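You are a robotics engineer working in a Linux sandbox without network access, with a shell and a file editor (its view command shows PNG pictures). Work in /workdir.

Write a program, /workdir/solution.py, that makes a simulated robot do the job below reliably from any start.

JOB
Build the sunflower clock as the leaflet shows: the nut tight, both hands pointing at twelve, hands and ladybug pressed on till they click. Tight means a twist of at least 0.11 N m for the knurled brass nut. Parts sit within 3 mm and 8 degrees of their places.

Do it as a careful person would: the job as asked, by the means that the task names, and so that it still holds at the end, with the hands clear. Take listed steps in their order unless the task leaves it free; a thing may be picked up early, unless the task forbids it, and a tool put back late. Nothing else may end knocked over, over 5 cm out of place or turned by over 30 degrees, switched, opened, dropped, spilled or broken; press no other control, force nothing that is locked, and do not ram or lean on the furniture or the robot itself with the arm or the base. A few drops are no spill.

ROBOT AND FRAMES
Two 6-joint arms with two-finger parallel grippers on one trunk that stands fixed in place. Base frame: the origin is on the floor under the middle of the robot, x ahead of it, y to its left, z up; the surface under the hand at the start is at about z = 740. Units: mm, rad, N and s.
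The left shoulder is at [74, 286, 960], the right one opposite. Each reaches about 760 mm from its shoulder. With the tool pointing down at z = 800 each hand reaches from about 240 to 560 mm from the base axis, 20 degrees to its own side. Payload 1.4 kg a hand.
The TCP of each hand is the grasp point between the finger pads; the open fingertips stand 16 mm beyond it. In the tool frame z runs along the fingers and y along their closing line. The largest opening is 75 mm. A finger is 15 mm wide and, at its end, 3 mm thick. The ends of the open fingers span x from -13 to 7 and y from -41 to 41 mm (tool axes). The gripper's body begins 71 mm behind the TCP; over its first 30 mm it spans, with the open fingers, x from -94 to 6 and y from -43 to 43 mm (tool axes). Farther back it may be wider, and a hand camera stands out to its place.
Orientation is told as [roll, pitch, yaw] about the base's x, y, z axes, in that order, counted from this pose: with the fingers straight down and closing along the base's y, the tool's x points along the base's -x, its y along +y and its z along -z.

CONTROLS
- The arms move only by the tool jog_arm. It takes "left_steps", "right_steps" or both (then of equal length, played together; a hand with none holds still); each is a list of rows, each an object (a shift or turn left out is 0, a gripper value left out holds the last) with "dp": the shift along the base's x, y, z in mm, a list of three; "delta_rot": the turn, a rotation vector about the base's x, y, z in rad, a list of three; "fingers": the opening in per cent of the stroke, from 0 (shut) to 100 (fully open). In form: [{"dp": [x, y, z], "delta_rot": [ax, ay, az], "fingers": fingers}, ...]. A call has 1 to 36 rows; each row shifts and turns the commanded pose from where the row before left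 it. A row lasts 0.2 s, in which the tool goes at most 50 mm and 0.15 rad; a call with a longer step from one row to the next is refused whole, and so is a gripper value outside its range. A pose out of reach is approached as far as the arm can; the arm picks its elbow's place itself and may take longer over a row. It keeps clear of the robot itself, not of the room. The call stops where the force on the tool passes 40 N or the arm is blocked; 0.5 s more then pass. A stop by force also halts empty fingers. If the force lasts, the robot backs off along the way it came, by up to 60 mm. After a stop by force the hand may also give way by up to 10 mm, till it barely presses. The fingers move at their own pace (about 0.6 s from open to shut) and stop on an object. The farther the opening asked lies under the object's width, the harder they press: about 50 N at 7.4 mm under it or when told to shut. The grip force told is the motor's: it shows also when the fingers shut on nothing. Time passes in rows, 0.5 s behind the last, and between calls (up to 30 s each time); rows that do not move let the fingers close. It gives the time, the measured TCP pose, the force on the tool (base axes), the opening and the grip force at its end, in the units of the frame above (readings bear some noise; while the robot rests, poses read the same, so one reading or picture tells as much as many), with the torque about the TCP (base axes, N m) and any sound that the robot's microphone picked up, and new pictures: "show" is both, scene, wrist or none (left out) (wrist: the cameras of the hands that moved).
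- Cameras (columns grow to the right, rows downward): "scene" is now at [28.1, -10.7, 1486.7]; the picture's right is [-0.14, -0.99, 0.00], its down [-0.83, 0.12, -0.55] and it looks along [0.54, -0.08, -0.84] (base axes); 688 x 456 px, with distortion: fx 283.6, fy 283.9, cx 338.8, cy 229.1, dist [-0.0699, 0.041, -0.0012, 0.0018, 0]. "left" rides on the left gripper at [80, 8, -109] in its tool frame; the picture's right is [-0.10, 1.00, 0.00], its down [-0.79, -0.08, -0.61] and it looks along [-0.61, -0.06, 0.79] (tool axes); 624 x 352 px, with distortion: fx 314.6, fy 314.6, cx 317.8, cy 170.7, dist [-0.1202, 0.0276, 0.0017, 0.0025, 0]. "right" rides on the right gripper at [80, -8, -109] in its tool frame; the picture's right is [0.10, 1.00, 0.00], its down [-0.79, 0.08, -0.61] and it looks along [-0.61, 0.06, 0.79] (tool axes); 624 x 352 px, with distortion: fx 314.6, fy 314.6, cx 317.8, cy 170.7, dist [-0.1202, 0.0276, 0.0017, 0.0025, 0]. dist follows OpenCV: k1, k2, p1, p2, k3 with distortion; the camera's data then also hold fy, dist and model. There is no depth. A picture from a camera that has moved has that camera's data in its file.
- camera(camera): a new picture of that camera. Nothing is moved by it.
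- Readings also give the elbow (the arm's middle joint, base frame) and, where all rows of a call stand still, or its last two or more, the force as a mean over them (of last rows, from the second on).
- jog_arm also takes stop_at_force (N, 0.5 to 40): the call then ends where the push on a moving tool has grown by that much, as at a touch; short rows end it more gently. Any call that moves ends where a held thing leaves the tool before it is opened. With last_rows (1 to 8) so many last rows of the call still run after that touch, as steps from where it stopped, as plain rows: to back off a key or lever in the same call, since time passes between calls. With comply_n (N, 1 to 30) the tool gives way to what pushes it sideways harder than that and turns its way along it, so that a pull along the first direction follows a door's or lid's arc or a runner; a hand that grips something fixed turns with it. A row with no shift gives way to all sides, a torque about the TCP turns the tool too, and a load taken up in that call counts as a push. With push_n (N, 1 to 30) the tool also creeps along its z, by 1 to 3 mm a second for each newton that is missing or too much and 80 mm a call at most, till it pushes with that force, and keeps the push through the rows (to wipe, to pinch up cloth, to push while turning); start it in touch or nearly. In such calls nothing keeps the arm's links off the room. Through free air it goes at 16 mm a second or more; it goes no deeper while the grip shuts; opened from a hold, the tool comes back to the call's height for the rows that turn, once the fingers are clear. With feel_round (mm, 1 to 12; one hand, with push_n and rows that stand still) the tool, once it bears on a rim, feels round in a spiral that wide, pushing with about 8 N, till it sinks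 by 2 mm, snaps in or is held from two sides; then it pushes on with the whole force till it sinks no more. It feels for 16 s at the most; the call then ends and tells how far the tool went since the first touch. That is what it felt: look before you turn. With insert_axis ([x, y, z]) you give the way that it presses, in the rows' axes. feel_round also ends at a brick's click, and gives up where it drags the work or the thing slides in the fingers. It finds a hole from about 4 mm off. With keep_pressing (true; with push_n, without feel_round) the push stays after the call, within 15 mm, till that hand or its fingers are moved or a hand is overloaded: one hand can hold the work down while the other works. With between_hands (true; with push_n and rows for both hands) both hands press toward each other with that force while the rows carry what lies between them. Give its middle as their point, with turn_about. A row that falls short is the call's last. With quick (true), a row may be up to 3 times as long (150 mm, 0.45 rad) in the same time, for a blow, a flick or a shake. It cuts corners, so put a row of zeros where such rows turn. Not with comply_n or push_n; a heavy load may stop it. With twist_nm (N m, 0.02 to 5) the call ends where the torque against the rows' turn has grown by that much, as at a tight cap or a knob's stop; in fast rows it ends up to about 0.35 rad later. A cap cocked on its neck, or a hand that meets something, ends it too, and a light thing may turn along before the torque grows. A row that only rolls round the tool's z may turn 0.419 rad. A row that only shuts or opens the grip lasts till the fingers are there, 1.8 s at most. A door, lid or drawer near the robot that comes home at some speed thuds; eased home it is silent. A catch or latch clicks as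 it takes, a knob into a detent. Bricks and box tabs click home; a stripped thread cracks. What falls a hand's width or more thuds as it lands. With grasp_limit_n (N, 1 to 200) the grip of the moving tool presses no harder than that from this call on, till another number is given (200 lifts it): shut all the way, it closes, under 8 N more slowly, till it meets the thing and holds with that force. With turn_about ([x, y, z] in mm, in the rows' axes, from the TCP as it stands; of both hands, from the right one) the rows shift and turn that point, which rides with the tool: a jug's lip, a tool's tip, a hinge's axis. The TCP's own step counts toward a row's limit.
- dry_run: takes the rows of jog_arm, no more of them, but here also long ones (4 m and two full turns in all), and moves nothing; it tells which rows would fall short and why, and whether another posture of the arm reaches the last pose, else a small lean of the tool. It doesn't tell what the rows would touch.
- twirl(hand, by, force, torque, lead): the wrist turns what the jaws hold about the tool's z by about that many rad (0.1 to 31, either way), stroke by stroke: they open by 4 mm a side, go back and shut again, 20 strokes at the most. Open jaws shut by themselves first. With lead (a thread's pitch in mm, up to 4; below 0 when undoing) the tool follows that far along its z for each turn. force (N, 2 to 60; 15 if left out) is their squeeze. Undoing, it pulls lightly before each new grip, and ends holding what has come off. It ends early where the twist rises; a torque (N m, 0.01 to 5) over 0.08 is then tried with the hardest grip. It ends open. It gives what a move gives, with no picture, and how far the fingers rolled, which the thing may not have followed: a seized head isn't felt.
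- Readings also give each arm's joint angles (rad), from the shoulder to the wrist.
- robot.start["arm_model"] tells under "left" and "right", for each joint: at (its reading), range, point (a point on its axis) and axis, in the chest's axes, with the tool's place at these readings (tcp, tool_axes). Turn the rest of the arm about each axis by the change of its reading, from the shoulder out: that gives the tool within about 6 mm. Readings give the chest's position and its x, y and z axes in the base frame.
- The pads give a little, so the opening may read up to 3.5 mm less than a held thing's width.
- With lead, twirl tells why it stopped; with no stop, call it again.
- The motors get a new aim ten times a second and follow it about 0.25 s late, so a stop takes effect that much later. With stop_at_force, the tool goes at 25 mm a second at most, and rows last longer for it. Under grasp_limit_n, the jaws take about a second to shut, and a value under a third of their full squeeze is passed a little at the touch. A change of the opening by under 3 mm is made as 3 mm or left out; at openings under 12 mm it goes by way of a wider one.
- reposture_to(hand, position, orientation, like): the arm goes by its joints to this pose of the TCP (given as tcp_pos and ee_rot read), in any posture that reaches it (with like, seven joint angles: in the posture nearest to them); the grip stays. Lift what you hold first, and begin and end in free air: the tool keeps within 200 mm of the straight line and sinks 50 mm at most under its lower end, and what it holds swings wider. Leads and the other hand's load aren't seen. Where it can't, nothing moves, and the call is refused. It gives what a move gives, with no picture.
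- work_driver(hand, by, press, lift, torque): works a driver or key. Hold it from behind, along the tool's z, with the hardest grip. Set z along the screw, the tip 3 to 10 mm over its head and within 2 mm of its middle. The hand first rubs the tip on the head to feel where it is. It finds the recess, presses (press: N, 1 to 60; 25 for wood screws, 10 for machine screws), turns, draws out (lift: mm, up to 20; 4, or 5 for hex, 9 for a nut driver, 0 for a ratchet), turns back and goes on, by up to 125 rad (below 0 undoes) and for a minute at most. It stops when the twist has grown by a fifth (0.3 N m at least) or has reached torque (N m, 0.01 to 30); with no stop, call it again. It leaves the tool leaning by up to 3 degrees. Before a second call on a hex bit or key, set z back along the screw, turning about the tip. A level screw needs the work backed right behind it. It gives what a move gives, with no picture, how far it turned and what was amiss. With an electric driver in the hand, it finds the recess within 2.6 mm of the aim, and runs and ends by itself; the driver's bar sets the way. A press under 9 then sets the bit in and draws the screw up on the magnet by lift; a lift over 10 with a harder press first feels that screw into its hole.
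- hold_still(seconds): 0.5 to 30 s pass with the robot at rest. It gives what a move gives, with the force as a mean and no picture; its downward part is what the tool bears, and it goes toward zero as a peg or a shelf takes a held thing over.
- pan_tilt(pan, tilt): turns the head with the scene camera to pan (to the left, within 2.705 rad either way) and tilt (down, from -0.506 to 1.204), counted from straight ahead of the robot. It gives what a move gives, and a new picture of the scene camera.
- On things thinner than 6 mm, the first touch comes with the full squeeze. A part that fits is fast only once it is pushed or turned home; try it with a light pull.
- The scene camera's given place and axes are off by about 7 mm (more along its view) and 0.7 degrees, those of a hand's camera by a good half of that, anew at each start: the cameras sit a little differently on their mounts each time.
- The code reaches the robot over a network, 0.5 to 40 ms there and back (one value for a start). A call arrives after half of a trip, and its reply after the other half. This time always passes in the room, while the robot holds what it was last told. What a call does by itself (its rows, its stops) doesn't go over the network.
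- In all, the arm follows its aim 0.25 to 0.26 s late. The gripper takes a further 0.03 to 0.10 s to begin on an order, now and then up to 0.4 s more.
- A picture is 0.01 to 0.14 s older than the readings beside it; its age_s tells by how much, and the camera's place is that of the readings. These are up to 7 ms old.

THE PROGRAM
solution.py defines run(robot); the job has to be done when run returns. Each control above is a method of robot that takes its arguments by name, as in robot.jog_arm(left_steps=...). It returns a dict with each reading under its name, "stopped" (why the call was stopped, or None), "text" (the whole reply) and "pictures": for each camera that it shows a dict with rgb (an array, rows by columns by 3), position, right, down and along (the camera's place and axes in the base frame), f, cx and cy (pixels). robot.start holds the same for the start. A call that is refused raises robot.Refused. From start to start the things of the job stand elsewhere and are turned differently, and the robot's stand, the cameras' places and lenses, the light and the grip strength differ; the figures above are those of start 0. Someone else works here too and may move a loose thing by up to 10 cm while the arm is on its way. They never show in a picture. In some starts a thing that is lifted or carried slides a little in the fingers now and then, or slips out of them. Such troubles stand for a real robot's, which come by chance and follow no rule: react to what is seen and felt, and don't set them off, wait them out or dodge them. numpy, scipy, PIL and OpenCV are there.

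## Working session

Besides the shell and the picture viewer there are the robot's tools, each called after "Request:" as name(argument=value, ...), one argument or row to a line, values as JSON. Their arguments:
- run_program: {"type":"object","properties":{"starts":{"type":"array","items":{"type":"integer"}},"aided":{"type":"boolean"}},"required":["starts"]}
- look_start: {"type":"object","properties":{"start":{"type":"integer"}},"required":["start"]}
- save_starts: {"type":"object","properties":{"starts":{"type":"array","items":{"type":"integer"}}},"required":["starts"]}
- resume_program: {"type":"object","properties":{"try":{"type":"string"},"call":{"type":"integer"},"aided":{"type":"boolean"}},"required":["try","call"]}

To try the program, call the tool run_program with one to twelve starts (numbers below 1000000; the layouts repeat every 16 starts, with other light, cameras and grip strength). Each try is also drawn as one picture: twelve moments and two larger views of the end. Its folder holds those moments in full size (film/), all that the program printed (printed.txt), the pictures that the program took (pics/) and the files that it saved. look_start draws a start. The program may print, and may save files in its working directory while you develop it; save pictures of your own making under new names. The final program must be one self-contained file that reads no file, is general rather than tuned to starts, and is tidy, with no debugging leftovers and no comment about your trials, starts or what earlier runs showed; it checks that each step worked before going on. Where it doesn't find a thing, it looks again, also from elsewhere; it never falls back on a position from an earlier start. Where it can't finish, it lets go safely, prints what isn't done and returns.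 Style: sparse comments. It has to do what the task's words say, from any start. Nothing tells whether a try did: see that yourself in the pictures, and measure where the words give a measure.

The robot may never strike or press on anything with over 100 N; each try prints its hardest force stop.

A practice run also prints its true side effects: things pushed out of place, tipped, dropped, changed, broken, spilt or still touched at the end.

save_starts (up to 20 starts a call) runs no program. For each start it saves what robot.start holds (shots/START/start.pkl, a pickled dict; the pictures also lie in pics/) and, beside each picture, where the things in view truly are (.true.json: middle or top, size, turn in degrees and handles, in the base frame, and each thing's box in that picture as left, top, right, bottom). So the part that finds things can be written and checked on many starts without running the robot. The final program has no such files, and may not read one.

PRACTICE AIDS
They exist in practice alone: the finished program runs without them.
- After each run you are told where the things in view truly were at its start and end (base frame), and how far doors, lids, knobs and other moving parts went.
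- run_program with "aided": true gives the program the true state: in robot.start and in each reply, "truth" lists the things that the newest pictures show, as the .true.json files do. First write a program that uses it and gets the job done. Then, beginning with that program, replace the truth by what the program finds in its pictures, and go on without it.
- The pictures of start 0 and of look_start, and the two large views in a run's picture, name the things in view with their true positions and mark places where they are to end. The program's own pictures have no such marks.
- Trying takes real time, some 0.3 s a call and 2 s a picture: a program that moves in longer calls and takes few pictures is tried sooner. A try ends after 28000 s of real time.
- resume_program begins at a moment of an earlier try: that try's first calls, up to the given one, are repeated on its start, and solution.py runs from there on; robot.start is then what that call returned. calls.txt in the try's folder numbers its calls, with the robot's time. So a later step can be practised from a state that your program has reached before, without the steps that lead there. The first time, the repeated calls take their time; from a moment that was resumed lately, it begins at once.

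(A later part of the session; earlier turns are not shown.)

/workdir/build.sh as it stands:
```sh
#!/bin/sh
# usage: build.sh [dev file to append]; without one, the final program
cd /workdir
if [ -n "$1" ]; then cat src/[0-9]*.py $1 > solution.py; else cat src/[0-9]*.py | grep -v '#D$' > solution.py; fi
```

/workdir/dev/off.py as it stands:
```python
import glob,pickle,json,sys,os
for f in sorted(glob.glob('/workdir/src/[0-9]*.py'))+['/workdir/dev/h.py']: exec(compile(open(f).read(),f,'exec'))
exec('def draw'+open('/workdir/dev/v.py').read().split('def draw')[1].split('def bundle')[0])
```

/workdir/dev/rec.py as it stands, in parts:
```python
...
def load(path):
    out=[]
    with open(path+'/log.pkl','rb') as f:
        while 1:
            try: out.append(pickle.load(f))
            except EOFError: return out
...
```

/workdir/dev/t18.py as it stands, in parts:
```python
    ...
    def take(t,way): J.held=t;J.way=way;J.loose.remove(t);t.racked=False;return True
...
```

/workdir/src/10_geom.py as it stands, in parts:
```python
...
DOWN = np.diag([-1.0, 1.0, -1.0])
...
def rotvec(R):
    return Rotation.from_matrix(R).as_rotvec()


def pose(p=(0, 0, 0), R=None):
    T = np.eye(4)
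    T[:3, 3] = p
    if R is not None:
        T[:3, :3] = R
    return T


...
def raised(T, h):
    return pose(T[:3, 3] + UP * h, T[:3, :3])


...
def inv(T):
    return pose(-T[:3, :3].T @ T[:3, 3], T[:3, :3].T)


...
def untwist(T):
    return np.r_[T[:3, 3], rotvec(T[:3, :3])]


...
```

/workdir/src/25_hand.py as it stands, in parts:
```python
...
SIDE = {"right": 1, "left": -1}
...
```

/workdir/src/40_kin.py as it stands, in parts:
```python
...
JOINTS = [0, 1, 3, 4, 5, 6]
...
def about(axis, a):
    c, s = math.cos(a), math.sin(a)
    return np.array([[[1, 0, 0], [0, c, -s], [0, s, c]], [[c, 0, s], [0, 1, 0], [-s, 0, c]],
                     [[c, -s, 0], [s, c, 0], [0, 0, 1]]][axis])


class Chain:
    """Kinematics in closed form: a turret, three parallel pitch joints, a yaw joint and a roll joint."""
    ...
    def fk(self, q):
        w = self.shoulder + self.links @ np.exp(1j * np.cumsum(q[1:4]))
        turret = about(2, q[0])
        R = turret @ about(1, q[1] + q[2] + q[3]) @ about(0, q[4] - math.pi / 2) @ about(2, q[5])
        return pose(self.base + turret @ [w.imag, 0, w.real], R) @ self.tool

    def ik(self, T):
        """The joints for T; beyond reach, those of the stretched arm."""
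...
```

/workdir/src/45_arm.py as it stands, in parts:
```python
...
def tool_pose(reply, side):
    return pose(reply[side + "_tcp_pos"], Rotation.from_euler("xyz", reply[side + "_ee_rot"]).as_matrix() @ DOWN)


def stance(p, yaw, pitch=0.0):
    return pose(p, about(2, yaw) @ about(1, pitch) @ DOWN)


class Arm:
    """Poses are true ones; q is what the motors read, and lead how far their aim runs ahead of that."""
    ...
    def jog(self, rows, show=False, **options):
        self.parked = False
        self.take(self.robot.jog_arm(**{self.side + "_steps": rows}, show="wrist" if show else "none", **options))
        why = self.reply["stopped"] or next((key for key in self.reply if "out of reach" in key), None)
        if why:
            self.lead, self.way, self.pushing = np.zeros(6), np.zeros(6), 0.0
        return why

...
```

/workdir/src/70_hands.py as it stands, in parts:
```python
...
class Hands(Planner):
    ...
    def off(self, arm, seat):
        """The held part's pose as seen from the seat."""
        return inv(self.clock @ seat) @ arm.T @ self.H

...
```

Request:
run_program(
  starts=[4],
  aided=true,
)

```text
start 4: the program ran to its end; ended at 165 s after 170 calls; force stops 0; side effects: none; picture: runs/023_start4/film.png
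truly, at the start (base frame, mm): green clock back middle [377.0, -47.0, 758.0], turned -88.0 degrees; black clock movement middle [440.0, -216.0, 772.0], turned -123.0 degrees; orange petal middle [254.0, 196.0, 747.0], turned -89.0 degrees; yellow petal middle [380.0, 326.0, 747.0], turned 63.0 degrees; yellow petal middle [483.0, 350.0, 747.0], turned -170.0 degrees; orange petal middle [287.0, 393.0, 747.0], turned -110.0 degrees; yellow petal middle [312.0, 303.0, 747.0], turned 101.0 degrees; yellow petal middle [324.0, 495.0, 747.0], turned 34.0 degrees; orange petal middle [389.0, 104.0, 747.0], turned 30.0 degrees; yellow petal middle [558.0, 475.0, 747.0], turned 78.0 degrees; orange petal middle [509.0, 241.0, 747.0], turned -131.0 degrees; yellow petal middle [364.0, 215.0, 747.0], turned 22.0 degrees; yellow petal middle [561.0, 154.0, 747.0], turned 20.0 degrees; brown clock dial middle [521.0, -382.0, 771.0], turned -91.0 degrees; green leaf middle [266.0, -247.0, 747.0], turned 80.0 degrees; green leaf middle [357.0, -190.0, 747.0], turned -94.0 degrees
truly, at the end (base frame, mm): green clock back middle [377.0, -47.0, 758.0], turned -88.0 degrees; black clock movement middle [440.0, -216.0, 772.0], turned -123.0 degrees; orange petal middle [254.0, 196.0, 747.0], turned -89.0 degrees; yellow petal middle [380.0, 326.0, 747.0], turned 63.0 degrees; yellow petal middle [483.0, 350.0, 747.0], turned -170.0 degrees; orange petal middle [287.0, 393.0, 747.0], turned -110.0 degrees; yellow petal middle [312.0, 303.0, 747.0], turned 101.0 degrees; yellow petal middle [324.0, 495.0, 747.0], turned 34.0 degrees; orange petal middle [389.0, 104.0, 747.0], turned 30.0 degrees; yellow petal middle [558.0, 475.0, 747.0], turned 78.0 degrees; orange petal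 middle [509.0, 241.0, 747.0], turned -131.0 degrees; yellow petal middle [364.0, 215.0, 747.0], turned 22.0 degrees; yellow petal middle [561.0, 154.0, 747.0], turned 20.0 degrees; brown clock dial middle [521.0, -382.0, 771.0], turned -91.0 degrees; green leaf middle [266.0, -247.0, 747.0], turned 80.0 degrees; green leaf middle [357.0, -190.0, 747.0], turned -94.0 degrees
```

```bash
cd /workdir && cat runs/023*/log.txt
```

```text
at 465 [0.  1.1 0.7 1.4 1.6 0. ] [ -1  17 -19  13   4   1]
tiny y dt 0.70 0 0 0 0 0 | 18 18 18 18 18 | -22 -22 -22 -22 -22 | 15 15 15 15 15 | 4 4 4 4 4
tiny y x5 dt 1.60 0 0 0 | 18 18 18 | -22 -22 -23 | 15 15 16 | 4 4 4
z -1.5 dt 0.80 1 1 1 1 2 2 3 0 2 1 0 2 | 18 16 12 11 11 14 15 10 12 8 9 11 | -17 -6 4 8 9 4 -12 2 3 11 3 -5 | 10 3 -4 -5 -6 -2 6 -5 -3 -10 -3 2 | 4 4 4 3 3 3 4 4 3 4 4 4
y +1 dt 0.70 4 3 5 7 7 7 7 7 | 11 11 12 13 10 11 11 12 | -6 -9 -10 -11 -7 -11 -9 -11 | 2 4 5 5 2 4 3 4 | 4 3 4 4 4 4 4 4
y -1 dt 0.70 5 4 3 2 1 0 -2 -2 | 11 9 12 10 12 11 11 11 | -10 -2 -7 -3 -8 -6 -6 -6 | 4 -2 2 0 3 2 2 2 | 4 4 3 3 3 3 3 3
x -0.7 dt 0.80 -2 -2 -3 -2 -2 -2 -2 -2 -2 -2 | 3 -3 -7 -9 -14 -15 -18 -17 -17 -22 | 5 17 9 1 10 5 10 8 9 18 | -3 -9 -6 -2 -6 -4 -8 -7 -8 -12 | 4 4 1 2 2 1 2 2 2 2
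x +0.7 dt 0.80 -2 -2 -2 -2 -2 -1 -1 -1 -1 -1 | -16 -12 -5 -2 2 8 9 8 13 11 | 8 -1 -7 0 -8 -15 2 3 -7 -3 | -7 -4 3 0 4 7 1 -2 3 2 | 2 3 2 2 2 2 3 3 3 3
y +-9 dt 1.00 7 -4 9 -3 8 -4 | 14 9 15 12 11 7 | -9 4 -9 -2 -3 6 | 5 -3 5 1 1 -4 | 3 4 4 4 3 3
y +-9 slow dt 1.70 7 -4 6 -3 | 8 6 8 6 | -2 -3 0 -5 | 0 0 -1 1 | 3 2 3 2
y +-9 tail dt 1.70 9 -3 9 -2 | 8 6 8 7 | -10 -3 -7 -3 | 4 1 3 0 | 4 2 4 2
z +-20 dt 0.90 -2 -1 -2 -2 -1 -1 | 4 5 3 4 -2 4 | 3 4 -12 6 8 -9 | 2 -6 7 -2 -6 5 | 2 2 2 2 2 2
z +-20 slow dt 2.20 -1 0 -1 -1 | 3 2 2 -1 | -7 13 -7 6 | 7 -9 8 -7 | 2 2 2 2
reposture [ 6  5 -5  0  2  2] dt 0.80
reposture [-5  3 -2 -1  2 -5] dt 0.70
reposture [ 7  3 -2 -1  2  3] dt 0.70
reposture [-5  3 -3  2  2 -5] dt 0.80
at 400 [0.  0.8 1.3 1.1 1.6 0. ] [ -4 -19   9  -3   2  -4]
tiny y dt 0.80 -2 -2 -2 -2 -2 | -18 -18 -18 -18 -18 | 9 8 8 8 9 | -5 -4 -4 -4 -5 | 2 2 2 2 2
tiny y x5 dt 1.60 -1 -1 -1 | -17 -17 -17 | 8 8 8 | -4 -4 -4 | 2 2 2
z -1.5 dt 0.70 -1 -1 0 0 0 0 0 0 -1 -1 -1 -1 | -15 -12 -12 -11 -7 -6 -5 -1 1 1 4 4 | 6 6 10 12 6 6 9 8 6 9 3 9 | -3 -4 -7 -8 -3 -5 -8 -7 -5 -5 -2 -10 | 2 2 2 2 2 2 2 2 2 2 2 2
y +1 dt 0.80 -1 2 1 4 5 5 5 7 | 5 5 4 5 6 6 8 7 | 8 7 6 5 3 3 1 1 | -6 -5 -5 -5 -3 -3 -3 -3 | 2 2 2 2 2 2 2 4
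y -1 dt 0.70 5 2 2 0 -2 -2 -4 -4 | 7 7 6 5 4 4 4 5 | 2 2 3 4 5 5 4 2 | -3 -3 -2 -3 -5 -4 -3 -1 | 4 2 2 2 1 1 1 2
x -0.7 dt 0.70 -4 -3 -3 -3 -3 -3 -3 -3 -3 -2 | 3 0 -4 -7 -9 -10 -14 -15 -17 -15 | 6 11 10 14 9 4 6 7 11 7 | -3 -5 -8 -9 -7 -4 -4 -6 -8 -6 | 2 2 2 2 1 2 2 3 3 3
x +0.7 dt 0.80 -2 -2 -2 -2 -3 -2 -2 -2 -2 -1 | -12 -9 -7 -4 -2 0 4 5 7 10 | 1 -3 -8 -11 -7 -6 -12 -5 -5 -9 | -3 -1 1 3 2 -1 3 3 3 5 | 3 3 3 2 1 2 2 2 2 2
y +-9 dt 0.90 5 -5 6 -5 8 -3 | 12 9 10 9 10 8 | -11 -5 -7 -3 -5 -2 | 6 3 4 2 3 2 | 2 2 2 2 3 2
y +-9 slow dt 1.80 4 -2 5 -2 | 8 8 8 9 | -5 -2 -1 -2 | 2 0 -2 1 | 2 2 2 2
y +-9 tail dt 1.80 5 -4 7 -2 | 8 6 7 6 | -1 2 -1 2 | -2 -3 -1 -2 | 2 2 2 2
z +-20 dt 1.00 -1 -2 0 0 1 1 | -15 10 -14 10 -13 10 | -15 3 -8 10 -13 9 | 8 -4 3 -6 4 -5 | 3 2 3 2 3 2
z +-20 slow dt 2.10 -1 -2 0 0 | -13 10 -15 10 | -9 3 -5 2 | 3 -2 2 0 | 2 2 3 2
reposture [ 6 12  0  0  2  3] dt 0.70
reposture [-7  9  4 -1  1 -5] dt 0.80
reposture [ 8 11  2 -1  3  3] dt 0.70
reposture [-5 11  1 -1  2 -5] dt 0.80
```

```bash
cd /workdir && cat > dev/e3.py <<'E'
np.set_printoptions(precision=1,suppress=True,linewidth=200)
def log(*a): pass
def snapshot(j): pass
def run(robot):
    A=Arm(robot,'right');f=open('log.txt','w')
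    aim=[A.q.copy()]
    def P(*a): print(*a,file=f,flush=True)
    def lead(): return ((aim[0]-A.q)*1e3).round().astype(int)
    def go(q):
        T=A.chain.fk(q);t=A.reply['t'];e=Rotation.from_matrix(T[:3,:3]@DOWN.T).as_euler('xyz')
        try:
            A.take(robot.reposture_to(hand='right',position=T[:3,3].tolist(),orientation=e.tolist(),like=A.reply['right_joint angles']));aim[0]=q
        except robot.Refused as x: P('refused',x)
        if A.reply['stopped']: P(A.reply['stopped'])
        return A.reply['t']-t
    def series(name,D,n,joint=False):
        out=[];t=0
        for k in range(n):
            d=np.array(D(k) if callable(D) else D,float)
            t=go(aim[0]+d*1e-3 if joint else A.chain.ik(pose(d)@A.chain.fk(aim[0])));out.append(lead())
        out=np.array(out);P(name,'dt %.2f'%t,' | '.join(' '.join('%d'%v for v in out[:,j]) for j in range(6)))
    for r in (465,380):
        t=go(A.chain.ik(stance((74+r-14,-286,855),0)));P('at',r,A.q,lead(),t);P(A.reply['text'])
        series('z -1.5',[0,0,-1.5],12)
        series('x -0.7',[-0.7,0,0],10)
        series('x +0.7',[0.7,0,0],10)
        series('z +-20',lambda k:[0,0,20*(-1)**k],4)
        series('z +-80',lambda k:[0,0,80*(-1)**k],2)
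        series('y +-200',lambda k:[-60*(-1)**k,200*(-1)**k,0],2)
        for j in range(6):
            s=(3,6,3,3,3,3)[j]
            series('joint %d'%j,lambda k:np.eye(6)[j]*s*(1 if k<6 else -1)*(-1 if j==1 else 1),12,True)
    go(A.chain.ik(stance((380,-420,850),0)))
    for z in (800,780,770,764,760,757,754):
        t=go(A.chain.ik(stance((380,-420,z),0)));P(z,A.chain.fk(A.q)[:3,3],lead(),t,A.reply['right_contact_force'])
    go(A.chain.ik(stance((380,-420,850),0)));P(A.chain.fk(A.q)[:3,3])
E
./build.sh dev/e3.py
```

```text
(no output)
```

Request:
run_program(
  starts=[4],
  aided=true,
)

```text
start 4: the program ran to its end; ended at 175 s after 235 calls; force stops 0; side effects: none; picture: runs/024_start4/film.png
truly, at the start (base frame, mm): green clock back middle [377.0, -47.0, 758.0], turned -88.0 degrees; black clock movement middle [440.0, -216.0, 772.0], turned -123.0 degrees; orange petal middle [254.0, 196.0, 747.0], turned -89.0 degrees; yellow petal middle [380.0, 326.0, 747.0], turned 63.0 degrees; yellow petal middle [483.0, 350.0, 747.0], turned -170.0 degrees; orange petal middle [287.0, 393.0, 747.0], turned -110.0 degrees; yellow petal middle [312.0, 303.0, 747.0], turned 101.0 degrees; yellow petal middle [324.0, 495.0, 747.0], turned 34.0 degrees; orange petal middle [389.0, 104.0, 747.0], turned 30.0 degrees; yellow petal middle [558.0, 475.0, 747.0], turned 78.0 degrees; orange petal middle [509.0, 241.0, 747.0], turned -131.0 degrees; yellow petal middle [364.0, 215.0, 747.0], turned 22.0 degrees; yellow petal middle [561.0, 154.0, 747.0], turned 20.0 degrees; brown clock dial middle [521.0, -382.0, 771.0], turned -91.0 degrees; green leaf middle [266.0, -247.0, 747.0], turned 80.0 degrees; green leaf middle [357.0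, -190.0, 747.0], turned -94.0 degrees
truly, at the end (base frame, mm): green clock back middle [341.0, -16.0, 758.0], turned -75.0 degrees; black clock movement middle [440.0, -216.0, 772.0], turned -123.0 degrees; orange petal middle [254.0, 196.0, 747.0], turned -89.0 degrees; yellow petal middle [380.0, 326.0, 747.0], turned 63.0 degrees; yellow petal middle [483.0, 350.0, 747.0], turned -170.0 degrees; orange petal middle [287.0, 393.0, 747.0], turned -110.0 degrees; yellow petal middle [312.0, 303.0, 747.0], turned 101.0 degrees; yellow petal middle [324.0, 495.0, 747.0], turned 34.0 degrees; orange petal middle [389.0, 104.0, 747.0], turned 30.0 degrees; yellow petal middle [558.0, 475.0, 747.0], turned 78.0 degrees; orange petal middle [509.0, 241.0, 747.0], turned -131.0 degrees; yellow petal middle [364.0, 215.0, 747.0], turned 22.0 degrees; yellow petal middle [561.0, 154.0, 747.0], turned 20.0 degrees; brown clock dial middle [490.0, -426.0, 771.0], turned -111.0 degrees; green leaf middle [266.0, -247.0, 747.0], turned 80.0 degrees; green leaf middle [357.0, -190.0, 747.0], turned -94.0 degrees
```

```bash
cd /workdir && cat runs/024*/log.txt | cut -c1-330
```

```text
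at 465 [0.  1.1 0.6 1.4 1.6 0. ] [ 0  5  4 -4 -2  3] 1.6
t: 1.6
left_tcp_pos: [305.6, 134.3, 959.1]
left_ee_rot: [-0.01, 0.0, 0.0]
left_contact_force: [0.2, -0.1, 0.2]
left_moment: [0.03, 0.0, -0.02]
left_width: 74.9
left_grip_force: 0.1
left_joint angles: [0.515, 0.232, 0.0, 1.648, 1.255, 1.562, 0.515]
left_elbow: [130.2, 260.0, 1217.1]
right_tcp_pos: [525.4, -286.4, 858.3]
right_ee_rot: [-0.002, -0.005, 0.003]
right_contact_force: [-4.1, -0.5, -1.0]
right_moment: [0.01, -0.02, 0.03]
right_width: 74.9
right_grip_force: 0.0
right_joint angles: [0.028, 1.114, 0.0, 0.609, 1.414, 1.573, 0.024]
right_elbow: [317.2, -292.8, 1077.1]
chest position: [0.1, -0.0, 960.0]
chest axes: [[1.0, 0.0001, 0.0], [-0.0001, 1.0, 0.0], [0.0, 0.0, 1.0]]
head pan, tilt: [0.192, 1.11]
z -1.5 dt 0.70 -1 -1 -1 -2 0 -1 -1 -1 -1 -1 -1 -1 | 10 8 5 4 4 6 3 1 4 1 1 4 | 1 10 11 11 14 3 14 15 7 8 13 8 | -2 -8 -7 -12 -9 -5 -12 -12 -7 -7 -10 -7 | 0 0 0 0 0 0 0 0 0 0 0 0 | 4 4 2 3 3 4 4 4 4 4 3 4
x -0.7 dt 0.70 -1 -1 -2 -2 -2 -1 -2 -2 -2 0 | -1 -12 -15 -18 -23 -23 -19 -23 -20 -20 | 17 19 18 11 20 15 9 16 11 10 | -12 -14 -12 -9 -13 -10 -7 -10 -8 -7 | 0 -2 -2 -2 -2 -2 -2 -2 -2 -2 | 4 2 3 3 3 2 3 3 3 3
x +0.7 dt 0.80 0 0 -1 -3 -1 -1 -1 -1 0 -1 | -15 -11 -7 -3 5 7 14 15 12 12 | 0 -8 -5 2 -13 3 -10 -12 -5 -6 | -4 0 0 -3 6 -3 3 5 0 2 | -1 -1 -2 -2 -2 0 0 0 0 0 | 3 3 2 3 3 4 2 2 3 2
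z +-20 dt 0.80 1 -1 0 -1 | 5 1 12 0 | 8 11 -13 9 | -6 -8 5 -8 | 0 0 0 0 | 4 3 4 3
refused it found no way there; nothing moved
z +-80 dt 0.90 -1 -1 | 0 18 | 9 26 | -8 -23 | 0 1 | 3 1
y +-200 dt 1.00 -8 12 | -5 13 | 24 4 | 11 6 | -20 -5 | 3 -5
joint 0 dt 0.70 3 5 5 5 5 6 4 2 -1 -2 -4 -4 | 14 11 10 8 9 9 9 10 8 11 11 8 | 1 4 5 5 2 -6 -7 -8 -2 -8 -8 -2 | 4 3 2 -3 1 5 6 7 -2 3 3 3 | -4 -5 -5 -4 -4 -2 -2 -2 -5 -4 -4 0 | -5 -5 -4 -3 -5 -2 -1 0 -1 -1 0 0
joint 1 dt 0.80 -3 -3 -2 -4 -2 -2 -2 -3 -2 -2 -2 -3 | 2 -3 -7 -13 -20 -14 -8 -1 5 10 7 12 | 0 -3 -6 -3 12 -4 -5 -8 -7 -6 -1 -6 | -5 3 4 4 -12 6 3 6 7 5 -1 6 | 0 0 0 0 0 1 -1 -1 -1 -1 0 0 | 0 1 2 -1 1 0 2 1 1 1 0 -1
joint 2 dt 0.70 -3 -2 -2 -3 -2 -3 -3 -4 -3 -2 -2 -2 | 14 11 13 9 11 10 8 7 5 6 4 4 | -14 -6 -11 1 0 -2 -2 -3 4 -4 -6 4 | 12 6 12 -3 2 5 2 -2 -5 7 2 -5 | 0 0 0 0 0 -2 -2 -2 -2 0 0 0 | -1 0 0 0 0 -1 -1 0 -1 0 0 0
joint 3 dt 0.70 -2 -2 -3 -2 -2 -1 -2 -2 -1 -2 -1 -2 | 4 5 6 5 4 6 3 3 5 4 6 5 | 4 -3 -6 -5 -2 -7 -6 2 1 9 6 0 | -2 4 5 8 6 12 2 -6 -6 -11 -7 0 | 0 0 -2 0 -2 -2 -2 -2 0 0 0 0 | 0 0 -1 0 0 1 0 0 1 0 1 0
joint 4 dt 0.70 -1 -1 -2 -2 -1 -1 -1 -1 -2 -2 -1 -1 | 4 5 4 4 3 4 3 2 2 5 6 6 | 0 -2 2 3 5 -6 -3 -2 2 -4 -4 -4 | 1 2 -5 -5 -6 8 5 4 -6 0 0 0 | 3 6 2 5 8 7 5 2 -1 -4 -2 -5 | 1 1 0 0 1 1 1 1 0 0 1 1
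joint 5 dt 0.80 -1 -1 -1 -2 -2 -2 -2 -2 -2 -1 -2 -2 | 6 4 4 3 2 2 2 2 2 2 5 5 | -4 0 0 1 2 2 2 2 2 2 -2 -2 | 0 -2 -1 -1 -3 -3 -3 -3 -2 -2 2 2 | -5 -2 -4 -4 -4 -4 -4 -4 -4 -4 -4 -4 | 4 2 5 5 8 11 8 5 2 -2 -4 -7
at 380 [0.  0.7 1.4 1.  1.6 0. ] [ 0 -8  9 -5 -3  0] 1.0
t: 85.0
left_tcp_pos: [305.5, 134.0, 959.1]
left_ee_rot: [-0.01, 0.0, -0.002]
left_contact_force: [-0.3, 0.9, -0.5]
left_moment: [0.04, 0.01, -0.01]
left_width: 74.9
left_grip_force: 0.1
left_joint angles: [0.517, 0.232, 0.0, 1.648, 1.255, 1.562, 0.515]
left_elbow: [130.2, 260.0, 1217.1]
right_tcp_pos: [440.7, -286.5, 854.2]
right_ee_rot: [-0.003, 0.004, 0.0]
right_contact_force: [3.2, 0.3, 0.9]
right_moment: [0.0, 0.05, 0.0]
right_width: 74.9
right_grip_force: 0.1
right_joint angles: [0.033, 0.67, 0.0, 1.431, 1.042, 1.574, 0.033]
right_elbow: [244.1, -294.0, 1167.0]
chest position: [0.0, -0.0, 960.0]
chest axes: [[1.0, 0.0, 0.0], [0.0, 1.0, 0.0], [0.0, 0.0, 1.0]]
head pan, tilt: [0.192, 1.11]
z -1.5 dt 0.70 0 0 0 0 0 0 0 0 -1 -1 -1 -1 | -5 -5 -2 -1 1 3 5 8 8 10 6 7 | 6 10 7 10 9 8 10 9 9 8 12 11 | -7 -8 -7 -9 -8 -7 -9 -8 -8 -9 -11 -9 | -3 -3 -3 -3 -3 -3 -4 -4 -4 -4 -4 -4 | 0 0 0 0 0 0 0 0 -1 -1 -1 -1
x -0.7 dt 0.80 -1 0 -1 0 0 0 0 0 0 0 | 5 5 1 -1 -4 -6 -8 -11 -12 -15 | 15 8 12 9 13 9 9 14 10 9 | -11 -7 -9 -8 -10 -7 -8 -10 -7 -6 | -4 -4 -4 -4 -4 -3 -3 -3 -3 -3 | -1 0 -1 0 0 0 0 0 0 0
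x +0.7 dt 0.80 1 1 0 0 0 2 1 1 0 1 | -12 -11 -8 -6 -2 0 1 3 6 9 | 4 2 -2 -6 -8 -5 -6 -10 -7 -9 | -4 -5 -3 -2 0 2 1 2 3 5 | -3 -4 -4 -4 -3 -3 -3 -3 -3 -3 | 1 1 0 0 0 0 1 1 0 1
z +-20 dt 0.70 0 0 -1 -1 | -15 9 -16 8 | -10 10 -7 9 | 3 -5 2 -5 | -3 -4 -3 -4 | 0 0 -1 -1
z +-80 dt 0.80 0 -1 | -8 10 | -13 7 | 8 -3 | -3 -4 | 0 1
y +-200 dt 1.00 -5 4 | -1 9 | 11 -6 | 2 11 | 3 -3 | 4 -3
joint 0 dt 0.70 2 3 7 3 3 2 0 -1 -3 -4 -6 -6 | 8 9 8 9 7 7 7 7 8 8 8 7 | -6 -5 -5 -6 -4 -4 -4 -3 -6 -6 -6 -4 | 10 8 8 9 7 7 7 7 9 8 9 7 | -4 -4 0 -2 -2 -2 -2 -2 -2 -1 -1 -2 | -4 -5 0 0 -1 0 -1 -1 0 -3 -2 -1
joint 1 dt 0.70 -6 -4 -4 -3 -4 -3 -3 -4 -3 -3 -4 -2 | 1 -3 -9 -16 -12 -17 -11 -6 0 6 11 10 | -2 -1 -1 2 -1 0 0 -1 -2 -4 -3 -4 | -3 1 0 -5 2 0 2 4 2 0 4 1 | -2 -2 -2 -2 -1 -1 -1 -3 -3 -2 -3 0 | -1 -2 1 1 2 1 1 0 1 1 1 3
joint 2 dt 0.80 -2 -4 -3 -3 -3 -4 -2 -2 -2 -2 -2 -2 | 9 9 10 9 8 7 7 6 5 4 7 6 | 1 1 -2 3 3 1 -2 -3 -4 -5 -5 -3 | -2 3 0 1 1 -2 5 3 1 0 -1 -1 | 0 0 0 0 0 -2 0 0 0 0 0 0 | -2 -2 -1 -1 -1 -3 -2 -2 -2 -2 -2 -2
joint 3 dt 0.80 -3 -2 -1 -2 -1 -2 -2 -2 -1 -1 -1 -1 | 6 6 6 7 7 6 5 7 7 6 5 4 | -2 -1 -2 -3 -3 -5 -4 -5 -4 -3 -2 0 | 3 0 3 5 8 11 6 6 1 -4 -7 1 | 0 0 0 0 0 0 0 0 0 0 0 0 | -3 -2 -1 -2 -1 -2 0 -2 -1 -1 -1 -1
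joint 4 dt 0.70 -1 -2 0 -1 0 -1 -1 -1 -2 0 -2 -2 | 4 6 5 5 5 5 5 5 5 4 4 4 | 0 -3 -2 -2 -2 -1 -1 -1 -1 0 1 0 | 1 0 1 1 1 -2 -3 -1 0 0 -1 -1 | 3 -1 2 5 8 6 3 0 -3 -1 -4 -7 | -1 -2 0 -1 0 -1 -1 -1 -2 0 0 0
joint 5 dt 0.70 -2 -2 -2 -2 -2 -1 -1 0 -1 -2 -1 -1 | 4 3 3 3 3 4 4 4 4 5 5 5 | 1 2 2 2 2 -1 -1 -1 -1 -2 -2 -2 | -1 -2 -2 -2 -2 1 1 0 1 1 1 1 | -7 -4 -4 -4 -4 -3 -3 0 0 0 0 0 | 3 2 5 8 11 1 -2 -2 -1 -5 -7 -4
800 [ 382.3 -423.3  804.3] [ 4 12  2  2 -6 -3] 0.8000000000000114 [-0.1, -0.9, 1.1]
780 [ 381.6 -423.1  783.9] [ 5 12  1  1 -5 -2] 0.6999999999999886 [-1.5, -0.1, 0.6]
770 [ 381.9 -422.8  774.3] [ 3 14 -2  3 -6 -4] 0.8000000000000114 [1.1, -0.8, 0.2]
764 [ 382.1 -422.9  768.8] [ 4 12  4 -4 -5 -1] 0.6999999999999886 [0.2, -0.5, 0.8]
760 [ 382.4 -423.   764.6] [ 3 15 -1  3 -6 -2] 0.8000000000000114 [0.0, -0.7, 0.8]
757 [ 382.6 -422.8  762.8] [ 3 17  1 -1 -6 -2] 0.6999999999999886 [0.0, 0.7, 2.0]
754 [ 382.6 -422.9  762.6] [  3  24   2 -10  -6  -2] 0.6999999999999886 [-0.5, -0.2, 3.8]
[ 378.7 -421.1  848. ]
```

```bash
cd /workdir && cat > dev/j3.py <<'E'
exec(open('/workdir/dev/off.py').read())
d=glob.glob('/workdir/runs/%s*'%sys.argv[1])[0];L=[x for x in rec.load(d) if x[2]!='note'];a,b=int(sys.argv[2]),int(sys.argv[3])
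st=L[0][4];C={s:Chain(st['arm_model'][s],np.array(st['chest position'])) for s in SIDE}
D=[]
for n,tag,name,kw,o in L[1:]:
  for s in SIDE:
    if not kw.get(s+'_steps'): continue
    c=C[s];q=c.ik(tool_pose(o,s));j=np.array(o[s+'_joint angles'])[JOINTS]
    if s=='left': j=j*[-1,1,1,1,-1,-1]+[0,0,0,0,math.pi,0]
    D.append(np.r_[q[2],(q-j)*1e3])
    if a<=n<=b: print(n,s[0],'%.2f'%q[2],(q-j)*1e3,(j*1e3).round().astype(int),untwist(inv(c.fk(j))@tool_pose(o,s))*[1,1,1,1e3,1e3,1e3],o['chest position'])
D=np.array(D)
for lo,hi in((0,.8),(.8,1.1),(1.1,1.5),(1.5,3)):
    m=(D[:,0]>lo)&(D[:,0]<=hi);print(lo,hi,m.sum(),D[m,1:].mean(0),D[m,1:].std(0))
E
python dev/j3.py 021_start4 20 45
```

```text
20 r 1.14 [-0.9  1.1 -0.2  1.2 -1.6 -0.9] [ 571 1012 1143  979 1587  508] [ 0.3 -0.4  0.3 -0.4  2.6 -0. ] [0.1, -0.0, 960.0]
21 r 1.07 [ 0.3 -1.3  2.  -2.  -1.3  0.4] [ 569  965 1072 1112 1587  506] [ 0.1  0.4 -0.1 -1.7 -0.5  0.1] [0.1, -0.0, 960.0]
22 r 1.05 [-0.   0.3  1.1 -0.6 -1.3  0. ] [ 569  934 1047 1166 1587  506] [ 0.3  0.1  0.3 -0.7  1.2  0. ] [0.1, -0.0, 960.0]
23 r 0.76 [-0.7  1.4 -2.2  2.   0.3 -0.5] [ 810 1086  759 1304 1595 1829] [-0.4  0.   0.2  1.1 -0.6  0.1] [0.1, -0.0, 960.0]
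24 r 0.85 [ 0.5 -1.2  0.8  0.1  2.4  0.4] [ 815 1145  850 1143 1588 1834] [-0.1  0.  -0.3 -1.  -2.2 -0.1] [0.1, -0.0, 960.0]
25 r 0.82 [-0.  -0.   1.9 -0.9 -1.4 -2. ] [ 819 1206  817 1124 1588 1833] [ 0.1 -0.5  0.4  1.2  1.1 -2. ] [0.1, -0.0, 960.0]
26 r 0.81 [ 0.3  0.1 -1.6  1.2 -0.5 -0.7] [ 819 1210  813 1121 1583 1827] [ 0.2  0.1 -0.4 -0.2  0.5 -1. ] [0.1, -0.0, 960.0]
27 r 0.83 [ 0.  -2.5  3.7 -2.7  0.9 -0.7] [ 445 1115  822 1229 1581 1955] [-0.1  0.1 -0.3 -1.8 -0.3 -0.7] [0.1, -0.0, 960.0]
28 r 0.84 [ 0.9 -0.5  1.7 -2.6 -0.6 -0.2] [ 457 1127  834 1180 1585 1957] [ 0.6 -0.   0.1 -1.1  1.1 -1. ] [0.1, -0.0, 960.0]
29 r 0.83 [ 0.1 -0.3  0.1 -0.4  1.6 -0. ] [ 456 1131  826 1182 1593 1957] [-0.1  0.2 -0.1 -1.2 -1.3 -0.2] [0.1, -0.0, 960.0]
30 r 0.82 [-0.9  0.1  2.1 -2.2 -0.4 -1.2] [ 454 1134  813 1183 1593 1957] [-0.4  0.1  0.6  0.1  0.3 -0.3] [0.1, -0.0, 960.0]
31 r 0.81 [-0.7 -2.5  5.5 -3.6 -2.1 -1.1] [ 454 1140  805 1183 1599 1957] [-0.1 -0.2  0.1  0.3  2.1 -0.4] [0.1, -0.0, 960.0]
32 r 0.86 [ 0.1  0.2  0.8 -0.2 -0.5  0.1] [ 443 1143  855 1136 1562 1946] [ 0.  -0.2  0.3  0.9  0.1  0. ] [0.0, -0.0, 960.0]
33 r 0.85 [ 0.9 -0.1  2.9 -1.8 -0.2 -1.1] [ 443 1145  846 1147 1559 1946] [ 0.3 -0.6  0.7  1.1 -0.2 -2. ] [0.1, -0.0, 960.0]
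34 r 0.85 [-0.2 -1.1  4.7 -3.4 -0.6 -0. ] [ 452 1143  848 1166 1578 1950] [-0.1 -0.3  0.6  0.4  0.5  0.1] [0.1, -0.0, 960.0]
35 r 0.87 [ 1.1 -0.3 -0.1  1.6  1.4 -1.8] [ 445 1152  874 1127 1574 1950] [ 0.2 -0.5 -0.1  0.6 -1.7 -2.9] [0.0, -0.0, 960.0]
36 r 0.87 [ 0.1 -0.5  1.6 -0.2  1.2  0.2] [ 449 1157  864 1136 1578 1950] [-0.3 -0.2  0.2  0.4 -1.5  0.1] [0.0, -0.0, 960.0]
37 r 0.86 [-0.4 -0.3  2.7 -0.2 -2.  -0.3] [ 449 1157  860 1141 1576 1950] [-0.1 -0.7  0.5  2.7  1.   0.1] [0.1, -0.0, 960.0]
38 r 0.85 [-0.2 -0.1  1.4 -2.  -0.3 -0.2] [ 449 1157  850 1147 1576 1950] [-0.   0.1  0.3 -0.6  0.5  0.1] [0.1, -0.0, 960.0]
39 r 0.77 [-0.3 -0.8  1.1  0.5  1.3  1.2] [ 449 1131  768 1279 1576 1951] [-0.4 -0.1 -0.1  0.2 -1.5  1.4] [0.1, -0.0, 960.0]
40 r 1.00 [-0.2  0.6 -2.3  1.3 -0.6  0.2] [1194  949 1004  885 1452 -384] [-0.3 -0.1 -0.2 -0.3 -0.6  0.4] [0.1, -0.0, 960.0]
41 r 1.00 [ 0.1 -1.   0.7 -0.8 -2.3 -1.1] [1194 1059  998  768 1449 -407] [-0.4  0.3 -0.2 -1.7 -1.9 -1.3] [0.1, -0.0, 960.0]
42 r 1.01 [ 0.2  1.3 -1.8  1.2 -0.3 -1. ] [1196 1094 1009  703 1459 -400] [ 0.   0.1  0.2 -0.6  0.6 -1.1] [0.1, -0.0, 960.0]
43 r 1.02 [-0.4  0.9  0.5 -2.6  0.4 -1.1] [1190 1094 1019  707 1443 -401] [ 0.  -0.4  0.6  0.9 -0.9 -1. ] [0.1, -0.0, 960.0]
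44 r 1.01 [ 0.5  0.3 -1.7  0.7 -0.2 -0.5] [1189 1096 1016  716 1447 -403] [-0.5  0.1 -0.2 -0.  -0.8 -1. ] [0.1, -0.0, 960.0]
45 r 1.71 [ 0.1 -0.9  0.7 -0.6  0.1 -1. ] [  377   606  1709   710  1251 -1225] [-0.1 -0.1 -0.2  0.7 -0.2 -1.4] [0.1, -0.0, 960.0]
0 0.8 6 [-0.1 -0.3  0.7 -0.5  0.7 -0.2] [0.5 1.2 1.9 1.3 1.  1. ]
0.8 1.1 72 [-0.1 -0.4  0.8 -0.5 -0.  -0.1] [0.6 1.1 2.2 1.7 1.  0.8]
1.1 1.5 179 [-0.1 -0.2  0.5 -0.3  0.  -0.2] [0.7 1.  1.4 1.4 0.9 0.9]
1.5 3 77 [ 0.  -0.2  0.5 -0.3  0.2  0.2] [0.8 0.7 0.9 1.2 0.9 0.8]
```

```bash
cd /workdir && grep -E "PLAN|over|hover|wrist|landed|stood|miss|seated" runs/021_start4/log.txt | cut -c1-150 | sed -n 1,150p
```

```text
[6] PLAN movement [ 432.6 -210.6] ('right', 0.0, 4.71) seat [0. 0.] via None
[7] PLAN movement [ 441.4 -217.8] ('right', 0.0, 0.0) seat [0. 0.] via None
[10]    miss [ 1.4 -0.6 -0.5  0.  -0.1  0.2]
[12]   over [-0.2  0.5 28.4 -0.1  0.   0.5]
[13]   hover [ 1.6 -0.9 12.6  0.1 -0.2 -0.1]
[16]   wrist [ 0.   3.9  1.4  1.4  0.2 -0.1]
[17]   landed [ 1.  -0.4 -1.2  0.1 -0.4 -0.1] [3.4, 2.0, 4.3] 
[21]   seated 0.41 40 [-0.1 -0.4 -0.   0.  -0.2 -0.1]
[21] PLAN orange petal [368.   94.9] ('right', 0.0, -1.57) seat [68.  0.] via None
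[25]    miss [-1.2  1.1 -0.   0.  -0.1  0.5]
[27]   over [-2.6 -3.6 30.2 -0.2  0.6 -0.3]
[28]   hover [ 1.9  2.8 20.6 -0.1 -0.6 -0.1]
[31]   wrist [ 0.   3.3  7.6 -1.3 -0.5 -0. ]
[32]   landed [ 4.1  1.7  9.5  1.2 -0.6 -0.1] [0.1, -0.9, 7.3] 
[32]   stood at [4.1 1.7] on 11.0
[34]   hover [-1.1 -0.4  8.9 -0.3  0.4  0.1]
[34]   wrist [ 0.  -1.9  0.  -0.2  0.1  0.1]
[35]   landed [-0.7 -1.4 -1.  -0.1  0.2 -0.1] [2.0, 2.0, 2.5] 
[39]   seated 0.84 81 [-0.7 -0.5  0.2  0.5  3.   1.7]
[39] PLAN orange petal [253.  219.9] ('right', -0.35, 3.14) seat [  0. -68.] via None
[43]    miss [-0.5  1.8  1.2  0.3 -0.1 -0.2]
[45]   over [-0.9  4.  38.2 -0.1  1.  -0.7]
[46]   hover [-1.2 -0.7 15.8 -0.2  0.4  0.2]
[49]   wrist [-0.7  5.   0.1  0.  -0.2 -0. ]
[50]   landed [-1.7 -0.5 -0.6 -0.   0.2  0. ] [1.1, 0.5, 3.2] 
[54]   seated 1.00 70 [-0.3 -0.4  0.9 -0.1  0.5 -0. ]
[54] PLAN orange petal [523.  257.4] ('left', 0.0, 3.14) seat [-68.  -0.] via None
[58] PLAN orange petal [523.  257.4] ('left', 0.0, 3.14) seat [-68.  -0.] via None
[62]    miss [-0.3  0.9  0.5  0.1 -0.2 -0.1]
[64]   over [ 3.1  1.6 28.1 -0.5 -0.5 -0. ]
[65]   hover [-4.4  1.8 21.8  0.6  0.7 -0. ]
[68]   wrist [-1.6 10.2  0.3 -1.2 -0.4 -0.1]
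[69]   landed [-1.3 -0.2  0.1  0.3 -0.1  0. ] [0.2, -0.9, 3.8] 
[73]   seated 0.97 81 [-0.8 -0.5  0.9  0.2 -0.5 -0.2]
[73] PLAN orange petal [295.5 414.9] ('left', 0.0, 3.14) seat [-0. 68.] via None
[76]    miss [ 1.1  0.5  1.4 -0.1  0.1 -0.2]
[78]   over [-5.9  2.2 32.8  1.4  0.7 -0.5]
[79]   hover [ 2.4  1.4 17.3  0.5 -0.5  0.1]
[86]   wrist [-0.1  3.6  0.5  2.6  1.3  0.1]
[87]   landed [-0.4 -2.8 11.5 -0.8  0.3 -0.1] [0.8, -0.6, 6.2] 
[87]   stood at [-0.4 -2.8] on 11.0
[89]   hover [ 3.7  2.2 12.2  0.3 -0.8 -0.1]
[97]   wrist [ 0.   8.5 -4.  -0.4 -0.5 -0.1]
[98]   landed [-1.1 -0.2  4.  -0.2  0.1 -0. ] [-0.6, 1.1, 0.0] 
[102]   seated 0.90 77 [-1.1 -0.2  0.5  0.   1.2 -0.4]
[102] PLAN yellow petal [352.9 216.7] ('left', 0.0, 0) seat [-58.9 -34. ] via None
[105]    miss [ 0.9 -0.4 -1.  -0.3 -0.1 -0. ]
[107]   over [-2.5 -1.8 31.7 -0.6  0.5  0.1]
[108]   hover [-1.4  0.4 18.4  0.1  0.4 -0. ]
[111]   wrist [ 0.   4.1  3.5  0.4  0.  -0.1]
[112]   landed [ 0.5  4.9 10.2  1.   0.8 -0.5] [0.3, -1.9, 8.3] 
[112]   stood at [0.5 4.9] on 11.0
[114]   hover [-2.  -0.7 10.2 -0.   0.   0.2]
[117]   wrist [ 0.  -0.8  0.9  1.5 -0.1  0.1]
[118]   landed [ 0.3  3.5 10.2  0.8  0.2 -0.1] [-1.2, 0.1, 5.2] 
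[118]   stood at [0.3 3.5] on 11.0
[120]   hover [-1.2  2.6 14.9  0.7  0.   0.2]
[123]   wrist [-0.1  2.7  3.4  0.6 -0.2  0.1]
[124]   landed [-0.1  3.4 10.2  0.5  0.5 -0.1] [-0.7, -0.7, 6.9] 
[124]   stood at [-0.1  3.4] on 11.0
[126]   hover [-1.1  0.1 13.1 -0.1 -0.   0.3]
[129]   wrist [ 0.   1.6 -3.5 -0.2 -0.4 -0.1]
[130]   landed [ 0.7 -0.3 -0.9 -0.2 -0.3  0.3] [-0.5, 2.4, 0.9] 
[134]   seated 0.76 64 [-0.7 -0.2 -0.1  0.6  3.3  0.2]
[134] PLAN yellow petal [301.5 496.8] ('left', 0.0, 0) seat [34.  58.9] via None
[139]    miss [ 0.7  0.   0.2  0.  -0.3  0.1]
[141]   over [-6.2  0.1 35.9  0.1 -0.3 -0.2]
[142]   hover [ 3.8 -1.9 18.4 -0.3 -0.4  0.5]
[145]   wrist [-0.5  7.6  1.3  0.2 -0.   0.1]
[146]   landed [0.9 0.3 0.7 0.  0.5 0.1] [1.7, -0.4, 4.2] 
[150]   seated 0.91 81 [0.3 0.1 0.2 0.1 0.8 3.1]
[150] PLAN yellow petal [368.6 314.7] ('left', 0.0, 3.14) seat [58.9 34. ] via None
[153]    miss [ 0.4 -0.5  0.8 -0.3 -0.2 -0.1]
[155]   over [-0.7 -3.8 31.5 -1.2  0.6 -0.2]
[156]   hover [ 0.4  0.7 17.  -0.3  0.1  0.1]
[159]   wrist [ 0.   4.9 -2.   2.9  0.5  0.1]
[160]   landed [-0.6  0.9 -0.7 -0.2 -0.3 -0. ] [3.4, -1.1, 4.7] 
[164]   seated 0.95 79 [-0.3  0.4  0.7  0.   1.5 -0.7]
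[164] PLAN yellow petal [503.  357.4] ('left', 0.0, 3.14) seat [-34.   58.9] via None
[167]    miss [ 0.1  0.5 -0.3  0.2  0.1  0.3]
[169]   over [ 1.6  3.8 28.4  0.5 -0.5  0.1]
[170]   hover [-1.2 -2.3 17.6  0.4  0.6 -0. ]
[172]   wrist [-0.1  7.1 -0.3 -0.3  0.1  0.1]
[173]   landed [ 1.1 -1.2  8.8  0.1 -0.1  0.1] [-0.7, 0.8, 6.7] 
[173]   stood at [ 3.  -1.4] on 11.0
[175]   hover [ 0.7 -2.2 14.8 -0.4 -0.1  0.1]
[178]   wrist [0.  3.9 3.2 0.7 0.1 0.1]
[179]   landed [-4.6 -1.7 11.7 -0.1  1.1 -0. ] [1.2, -0.9, 8.5] 
[179]   stood at [-4.6 -1.7] on 11.0
[181]   hover [-1.  -0.9 15.6 -0.   0.4 -0. ]
[184]   wrist [ 0.   3.8  1.1  0.7 -0.7 -0.2]
[185]   landed [ 0.2 -0.2  0.9  0.2  0.1 -0.3] [0.2, 0.4, 2.9] 
[189]   seated 0.91 77 [-0.6  0.   0.8  0.   0.7 -0.7]
[189] PLAN yellow petal [313.4 288.7] ('left', 0.0, 3.14) seat [-34.  -58.9] via None
[192]    miss [ 0.8 -0.9 -0.4 -0.3 -0.1 -0. ]
[194]   over [-4.3 -0.6 22.3 -2.3  2.2  0.2]
[195]   hover [ 0.8  2.6 27.   1.  -0.1 -0.1]
[198]   wrist [ 0.  15.2 -3.8  1.4 -0.2 -0.2]
[199]   landed [-1.9  0.  -0.4 -0.3 -0.2  0.3] [-0.2, 0.4, 2.2] 
[203]   seated 0.78 67 [-0.5  0.3  0.5  0.  -0.9 -0.9]
[203] PLAN yellow petal [548.2 464.6] ('left', 0.0, 3.14) seat [-58.9  34. ] via None
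[207]    miss [-0.9  1.8 -1.   0.3  0.2 -0. ]
[209]   over [ 4.4  1.5 28.8  1.2  1.3 -0.2]
[210]   hover [-3.5 -0.2 18.7 -0.6  0.   0.1]
[213]   wrist [ 0.   7.  12.4 -0.1  0.3 -0. ]
[214]   landed [-8.5  2.  10.7  0.3  2.1  0.3] [0.5, -0.7, 3.6] 
[214]   stood at [-8.5  2. ] on 11.0
[216]   hover [-1.8  1.1 14.5  0.1  0.1 -0.2]
[219]   wrist [-0.2  3.3 -2.9 -0.7 -0.4 -0. ]
[220]   landed [ 3.6 -0.6  8.4 -0.3 -1.1 -0. ] [-0.2, -0.6, 7.6] 
[220]   stood at [ 5.7 -0.8] on 11.0
[222]   hover [-2.   1.4 15.3 -0.2  0.4 -0.4]
[224]   wrist [ 0.   4.3 -4.9  0.2 -0.2  0.1]
[225]   landed [ 3.5 -0.5 11.  -0.3 -0.9 -0.3] [-0.4, 0.0, 8.8] 
[225]   stood at [ 3.5 -0.5] on 11.0
[227]   hover [ 3.8 -0.8 11.4 -0.1 -0.8 -0.1]
[230]   wrist [ 0.   0.5 -1.3 -1.8 -0.5 -0.1]
[231]   landed [ 3.5 -0.7 11.3 -0.1 -0.6 -0.1] [-1.6, 1.1, 8.7] 
[231]   stood at [ 3.5 -0.7] on 11.0
[233]   hover [-0.8  0.7 10.9  0.1  0.4  0. ]
[236]   wrist [ 0.  -0.3 -3.9  2.9 -0.3  0.1]
[237]   landed [ 0.3 -0.1  1.6 -0.3 -0.4  0.1] [-0.8, 0.5, 3.4] 
[241]   seated 0.80 67 [-0.4 -0.3  0.3  0.   0.  -0.3]
[241] PLAN yellow petal [536.7 153.7] ('left', -0.5, 0) seat [ 58.9 -34. ] via None
[242] PLAN yellow petal [513.2  99.5] ('left', -0.5, 0) seat [ 58.9 -34. ] via None
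[245]    miss [ 0.4 -1.3  0.  -0.4  0.2 -0.3]
[247]   over [ 0.9  0.5 34.1  0.2  0.2 -0.3]
[248]   hover [-3.   0.7 12.3  0.1  0.2  0.2]
[249]   wrist [ 0.   3.  -0.8  0.2  0.  -0.1]
[250]   landed [ 0.8 -0.1  0.6 -0.  -0.4  0.2] [1.9, -1.8, 3.0] 
[254]   seated 0.77 49 [ 0.4 -0.   0.2  0.1 -1.5  0.9]
[254] PLAN yellow petal [640.5 279.9] ('left', -0.63, 0) seat [ 34.  -58.9] via [319.4 138.4]
[257]    miss [ 2.1 -0.6  0.9  0.  -0.1 -0.2]
[262] PLAN yellow petal [317.7 139.1] ('right', 0.0, 0) seat [ 34.  -58.9] via None
[267]    miss [ 1.3 -1.1  0.4 -0.3 -0.  -0.1]
[269]   over [ 2.6  3.8 39.9  1.6 -1.2 -0.1]
[270]   hover [ 0.5  3.  17.3  1.  -0.9  0.4]
[273]   wrist [0.  5.8 3.1 1.8 0.6 0.1]
[274]   landed [-0.2  4.5 10.8  1.1  0.2 -0.3] [-1.2, -0.8, 5.9] 
[274]   stood at [-0.2  4.5] on 11.0
[276]   hover [-4.4 -1.6 11.3 -0.3  0.4  0.4]
[279]   wrist [ 0.  -3.2  9.5  0.3 -0.3  0. ]
[280]   landed [ 2.   7.6 10.9  1.5  0.3 -0.5] [0.6, 0.6, 6.3] 
[280]   stood at [2.  7.6] on 11.0
[282]   hover [ 0.  -0.1 13.3 -0.5  0.2  0.1]
[283]   wrist [-0.4  1.1  1.5 -0.2  0.  -0.1]
[284]   landed [ 0.4  0.7  0.2 -0.1 -0.1 -0.1] [3.0, 0.4, 3.6] 
[288]   seated 1.00 91 [0.3 0.6 0.2 0.1 1.1 0. ]
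[288] PLAN leaf [ 358.6 -168.6] ('right', 0.0, 0) seat [-145.   19.] via None
[291]    miss [-0.8  1.3 -0.2  0.3  0.2  0.5]
```

```bash
cd /workdir && cat > dev/e3.py <<'E'
np.set_printoptions(precision=2,suppress=True,linewidth=200)
def log(*a): pass
def snapshot(j): pass
def run(robot):
    A=Arm(robot,'right');f=open('log.txt','w');rng=np.random.default_rng(1)
    aim=[A.chain.fk(A.q)]
    def P(*a): print(*a,file=f,flush=True)
    def go(Ts):
        R=[]
        for T in Ts:
            R.append({'dp':(T-aim[0])[:3,3].tolist(),'delta_rot':rotvec(T[:3,:3]@aim[0][:3,:3].T).tolist()});aim[0]=T
        A.jog(R)
    def goto(T,n=12):
        Q=A.chain.ik(aim[0]);D=A.chain.ik(T)-Q;go([A.chain.fk(Q+D*k/n) for k in range(1,n+1)])
    b=-0.8;B=about(2,b)
    goto(stance(A.chain.base+B@[300,0,930],b))
    dz=lambda n,h=10:[(h*0.17*s,0,h*s,0) for s in np.arange(n-1,-1,-1)/n]
    D={'fast':[(1.7,8,10,0),(1.7,0,10,0)]+dz(2),
       'slow':[(1.7,8,10,0),(1.7,3,10,0),(1.7,0,10,0)]+dz(5),
       'slow+roll':[(1.7,8,10,0),(1.7,3,10,0),(1.7,0,10,0)]+[(x,y,z,0.012*(-1)**k*(k<4)) for k,(x,y,z,_) in enumerate(dz(5))],
       'vertical':[(0,0,10,0)]+[(0,0,z,0) for x,y,z,_ in dz(4)],
       'from out':[(9,8,10,0),(5,4,10,0),(1.7,0,10,0)]+dz(4),
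       'from in':[(-9,8,10,0),(-5,4,10,0),(-2,0,10,0)]+[(-x,0,z,0) for x,y,z,_ in dz(4)],
       'spiral':[(a*0.6*math.cos(k*2.2),a*math.sin(k*2.2),z,0) for k,(a,z) in enumerate(zip([8,7,6,5,4.2,3.5,2.8,2,1,0],[12,12,11,10,8,6,4.5,3,1.5,0]))]}
    for r,pitch in ((480,0),(400,0),(500,-0.35)):
        E=stance(A.chain.base+B@[r,0,790],b,pitch);goto(raised(E,10));P('at',r,pitch,A.q)
        for name,S in D.items():
            out=[]
            for k in range(7):
                o=np.r_[rng.uniform(-1.5,1.5,2),0]
                go([pose(E[:3,3]+B@(o+s[:3]),about(2,s[3])@E[:3,:3]) for s in S])
                j=A.chain.fk(np.array(A.reply['right_joint angles'])[JOINTS]);t=A.chain.fk(A.q)
                out.append(np.r_[B.T@(j-aim[0])[:3,3],B.T@(t-aim[0])[:3,3]])
            out=np.array(out);m=(out[:,:3]+out[:,3:])/2
            P('%-10s'%name,'mean',m[1:].mean(0),'sd',m[1:].std(0,ddof=1),'sdj',out[1:,:3].std(0,ddof=1),'sdt',out[1:,3:].std(0,ddof=1),'first',m[0]-m[1:].mean(0))
E
./build.sh dev/e3.py
```

```text
(no output)
```

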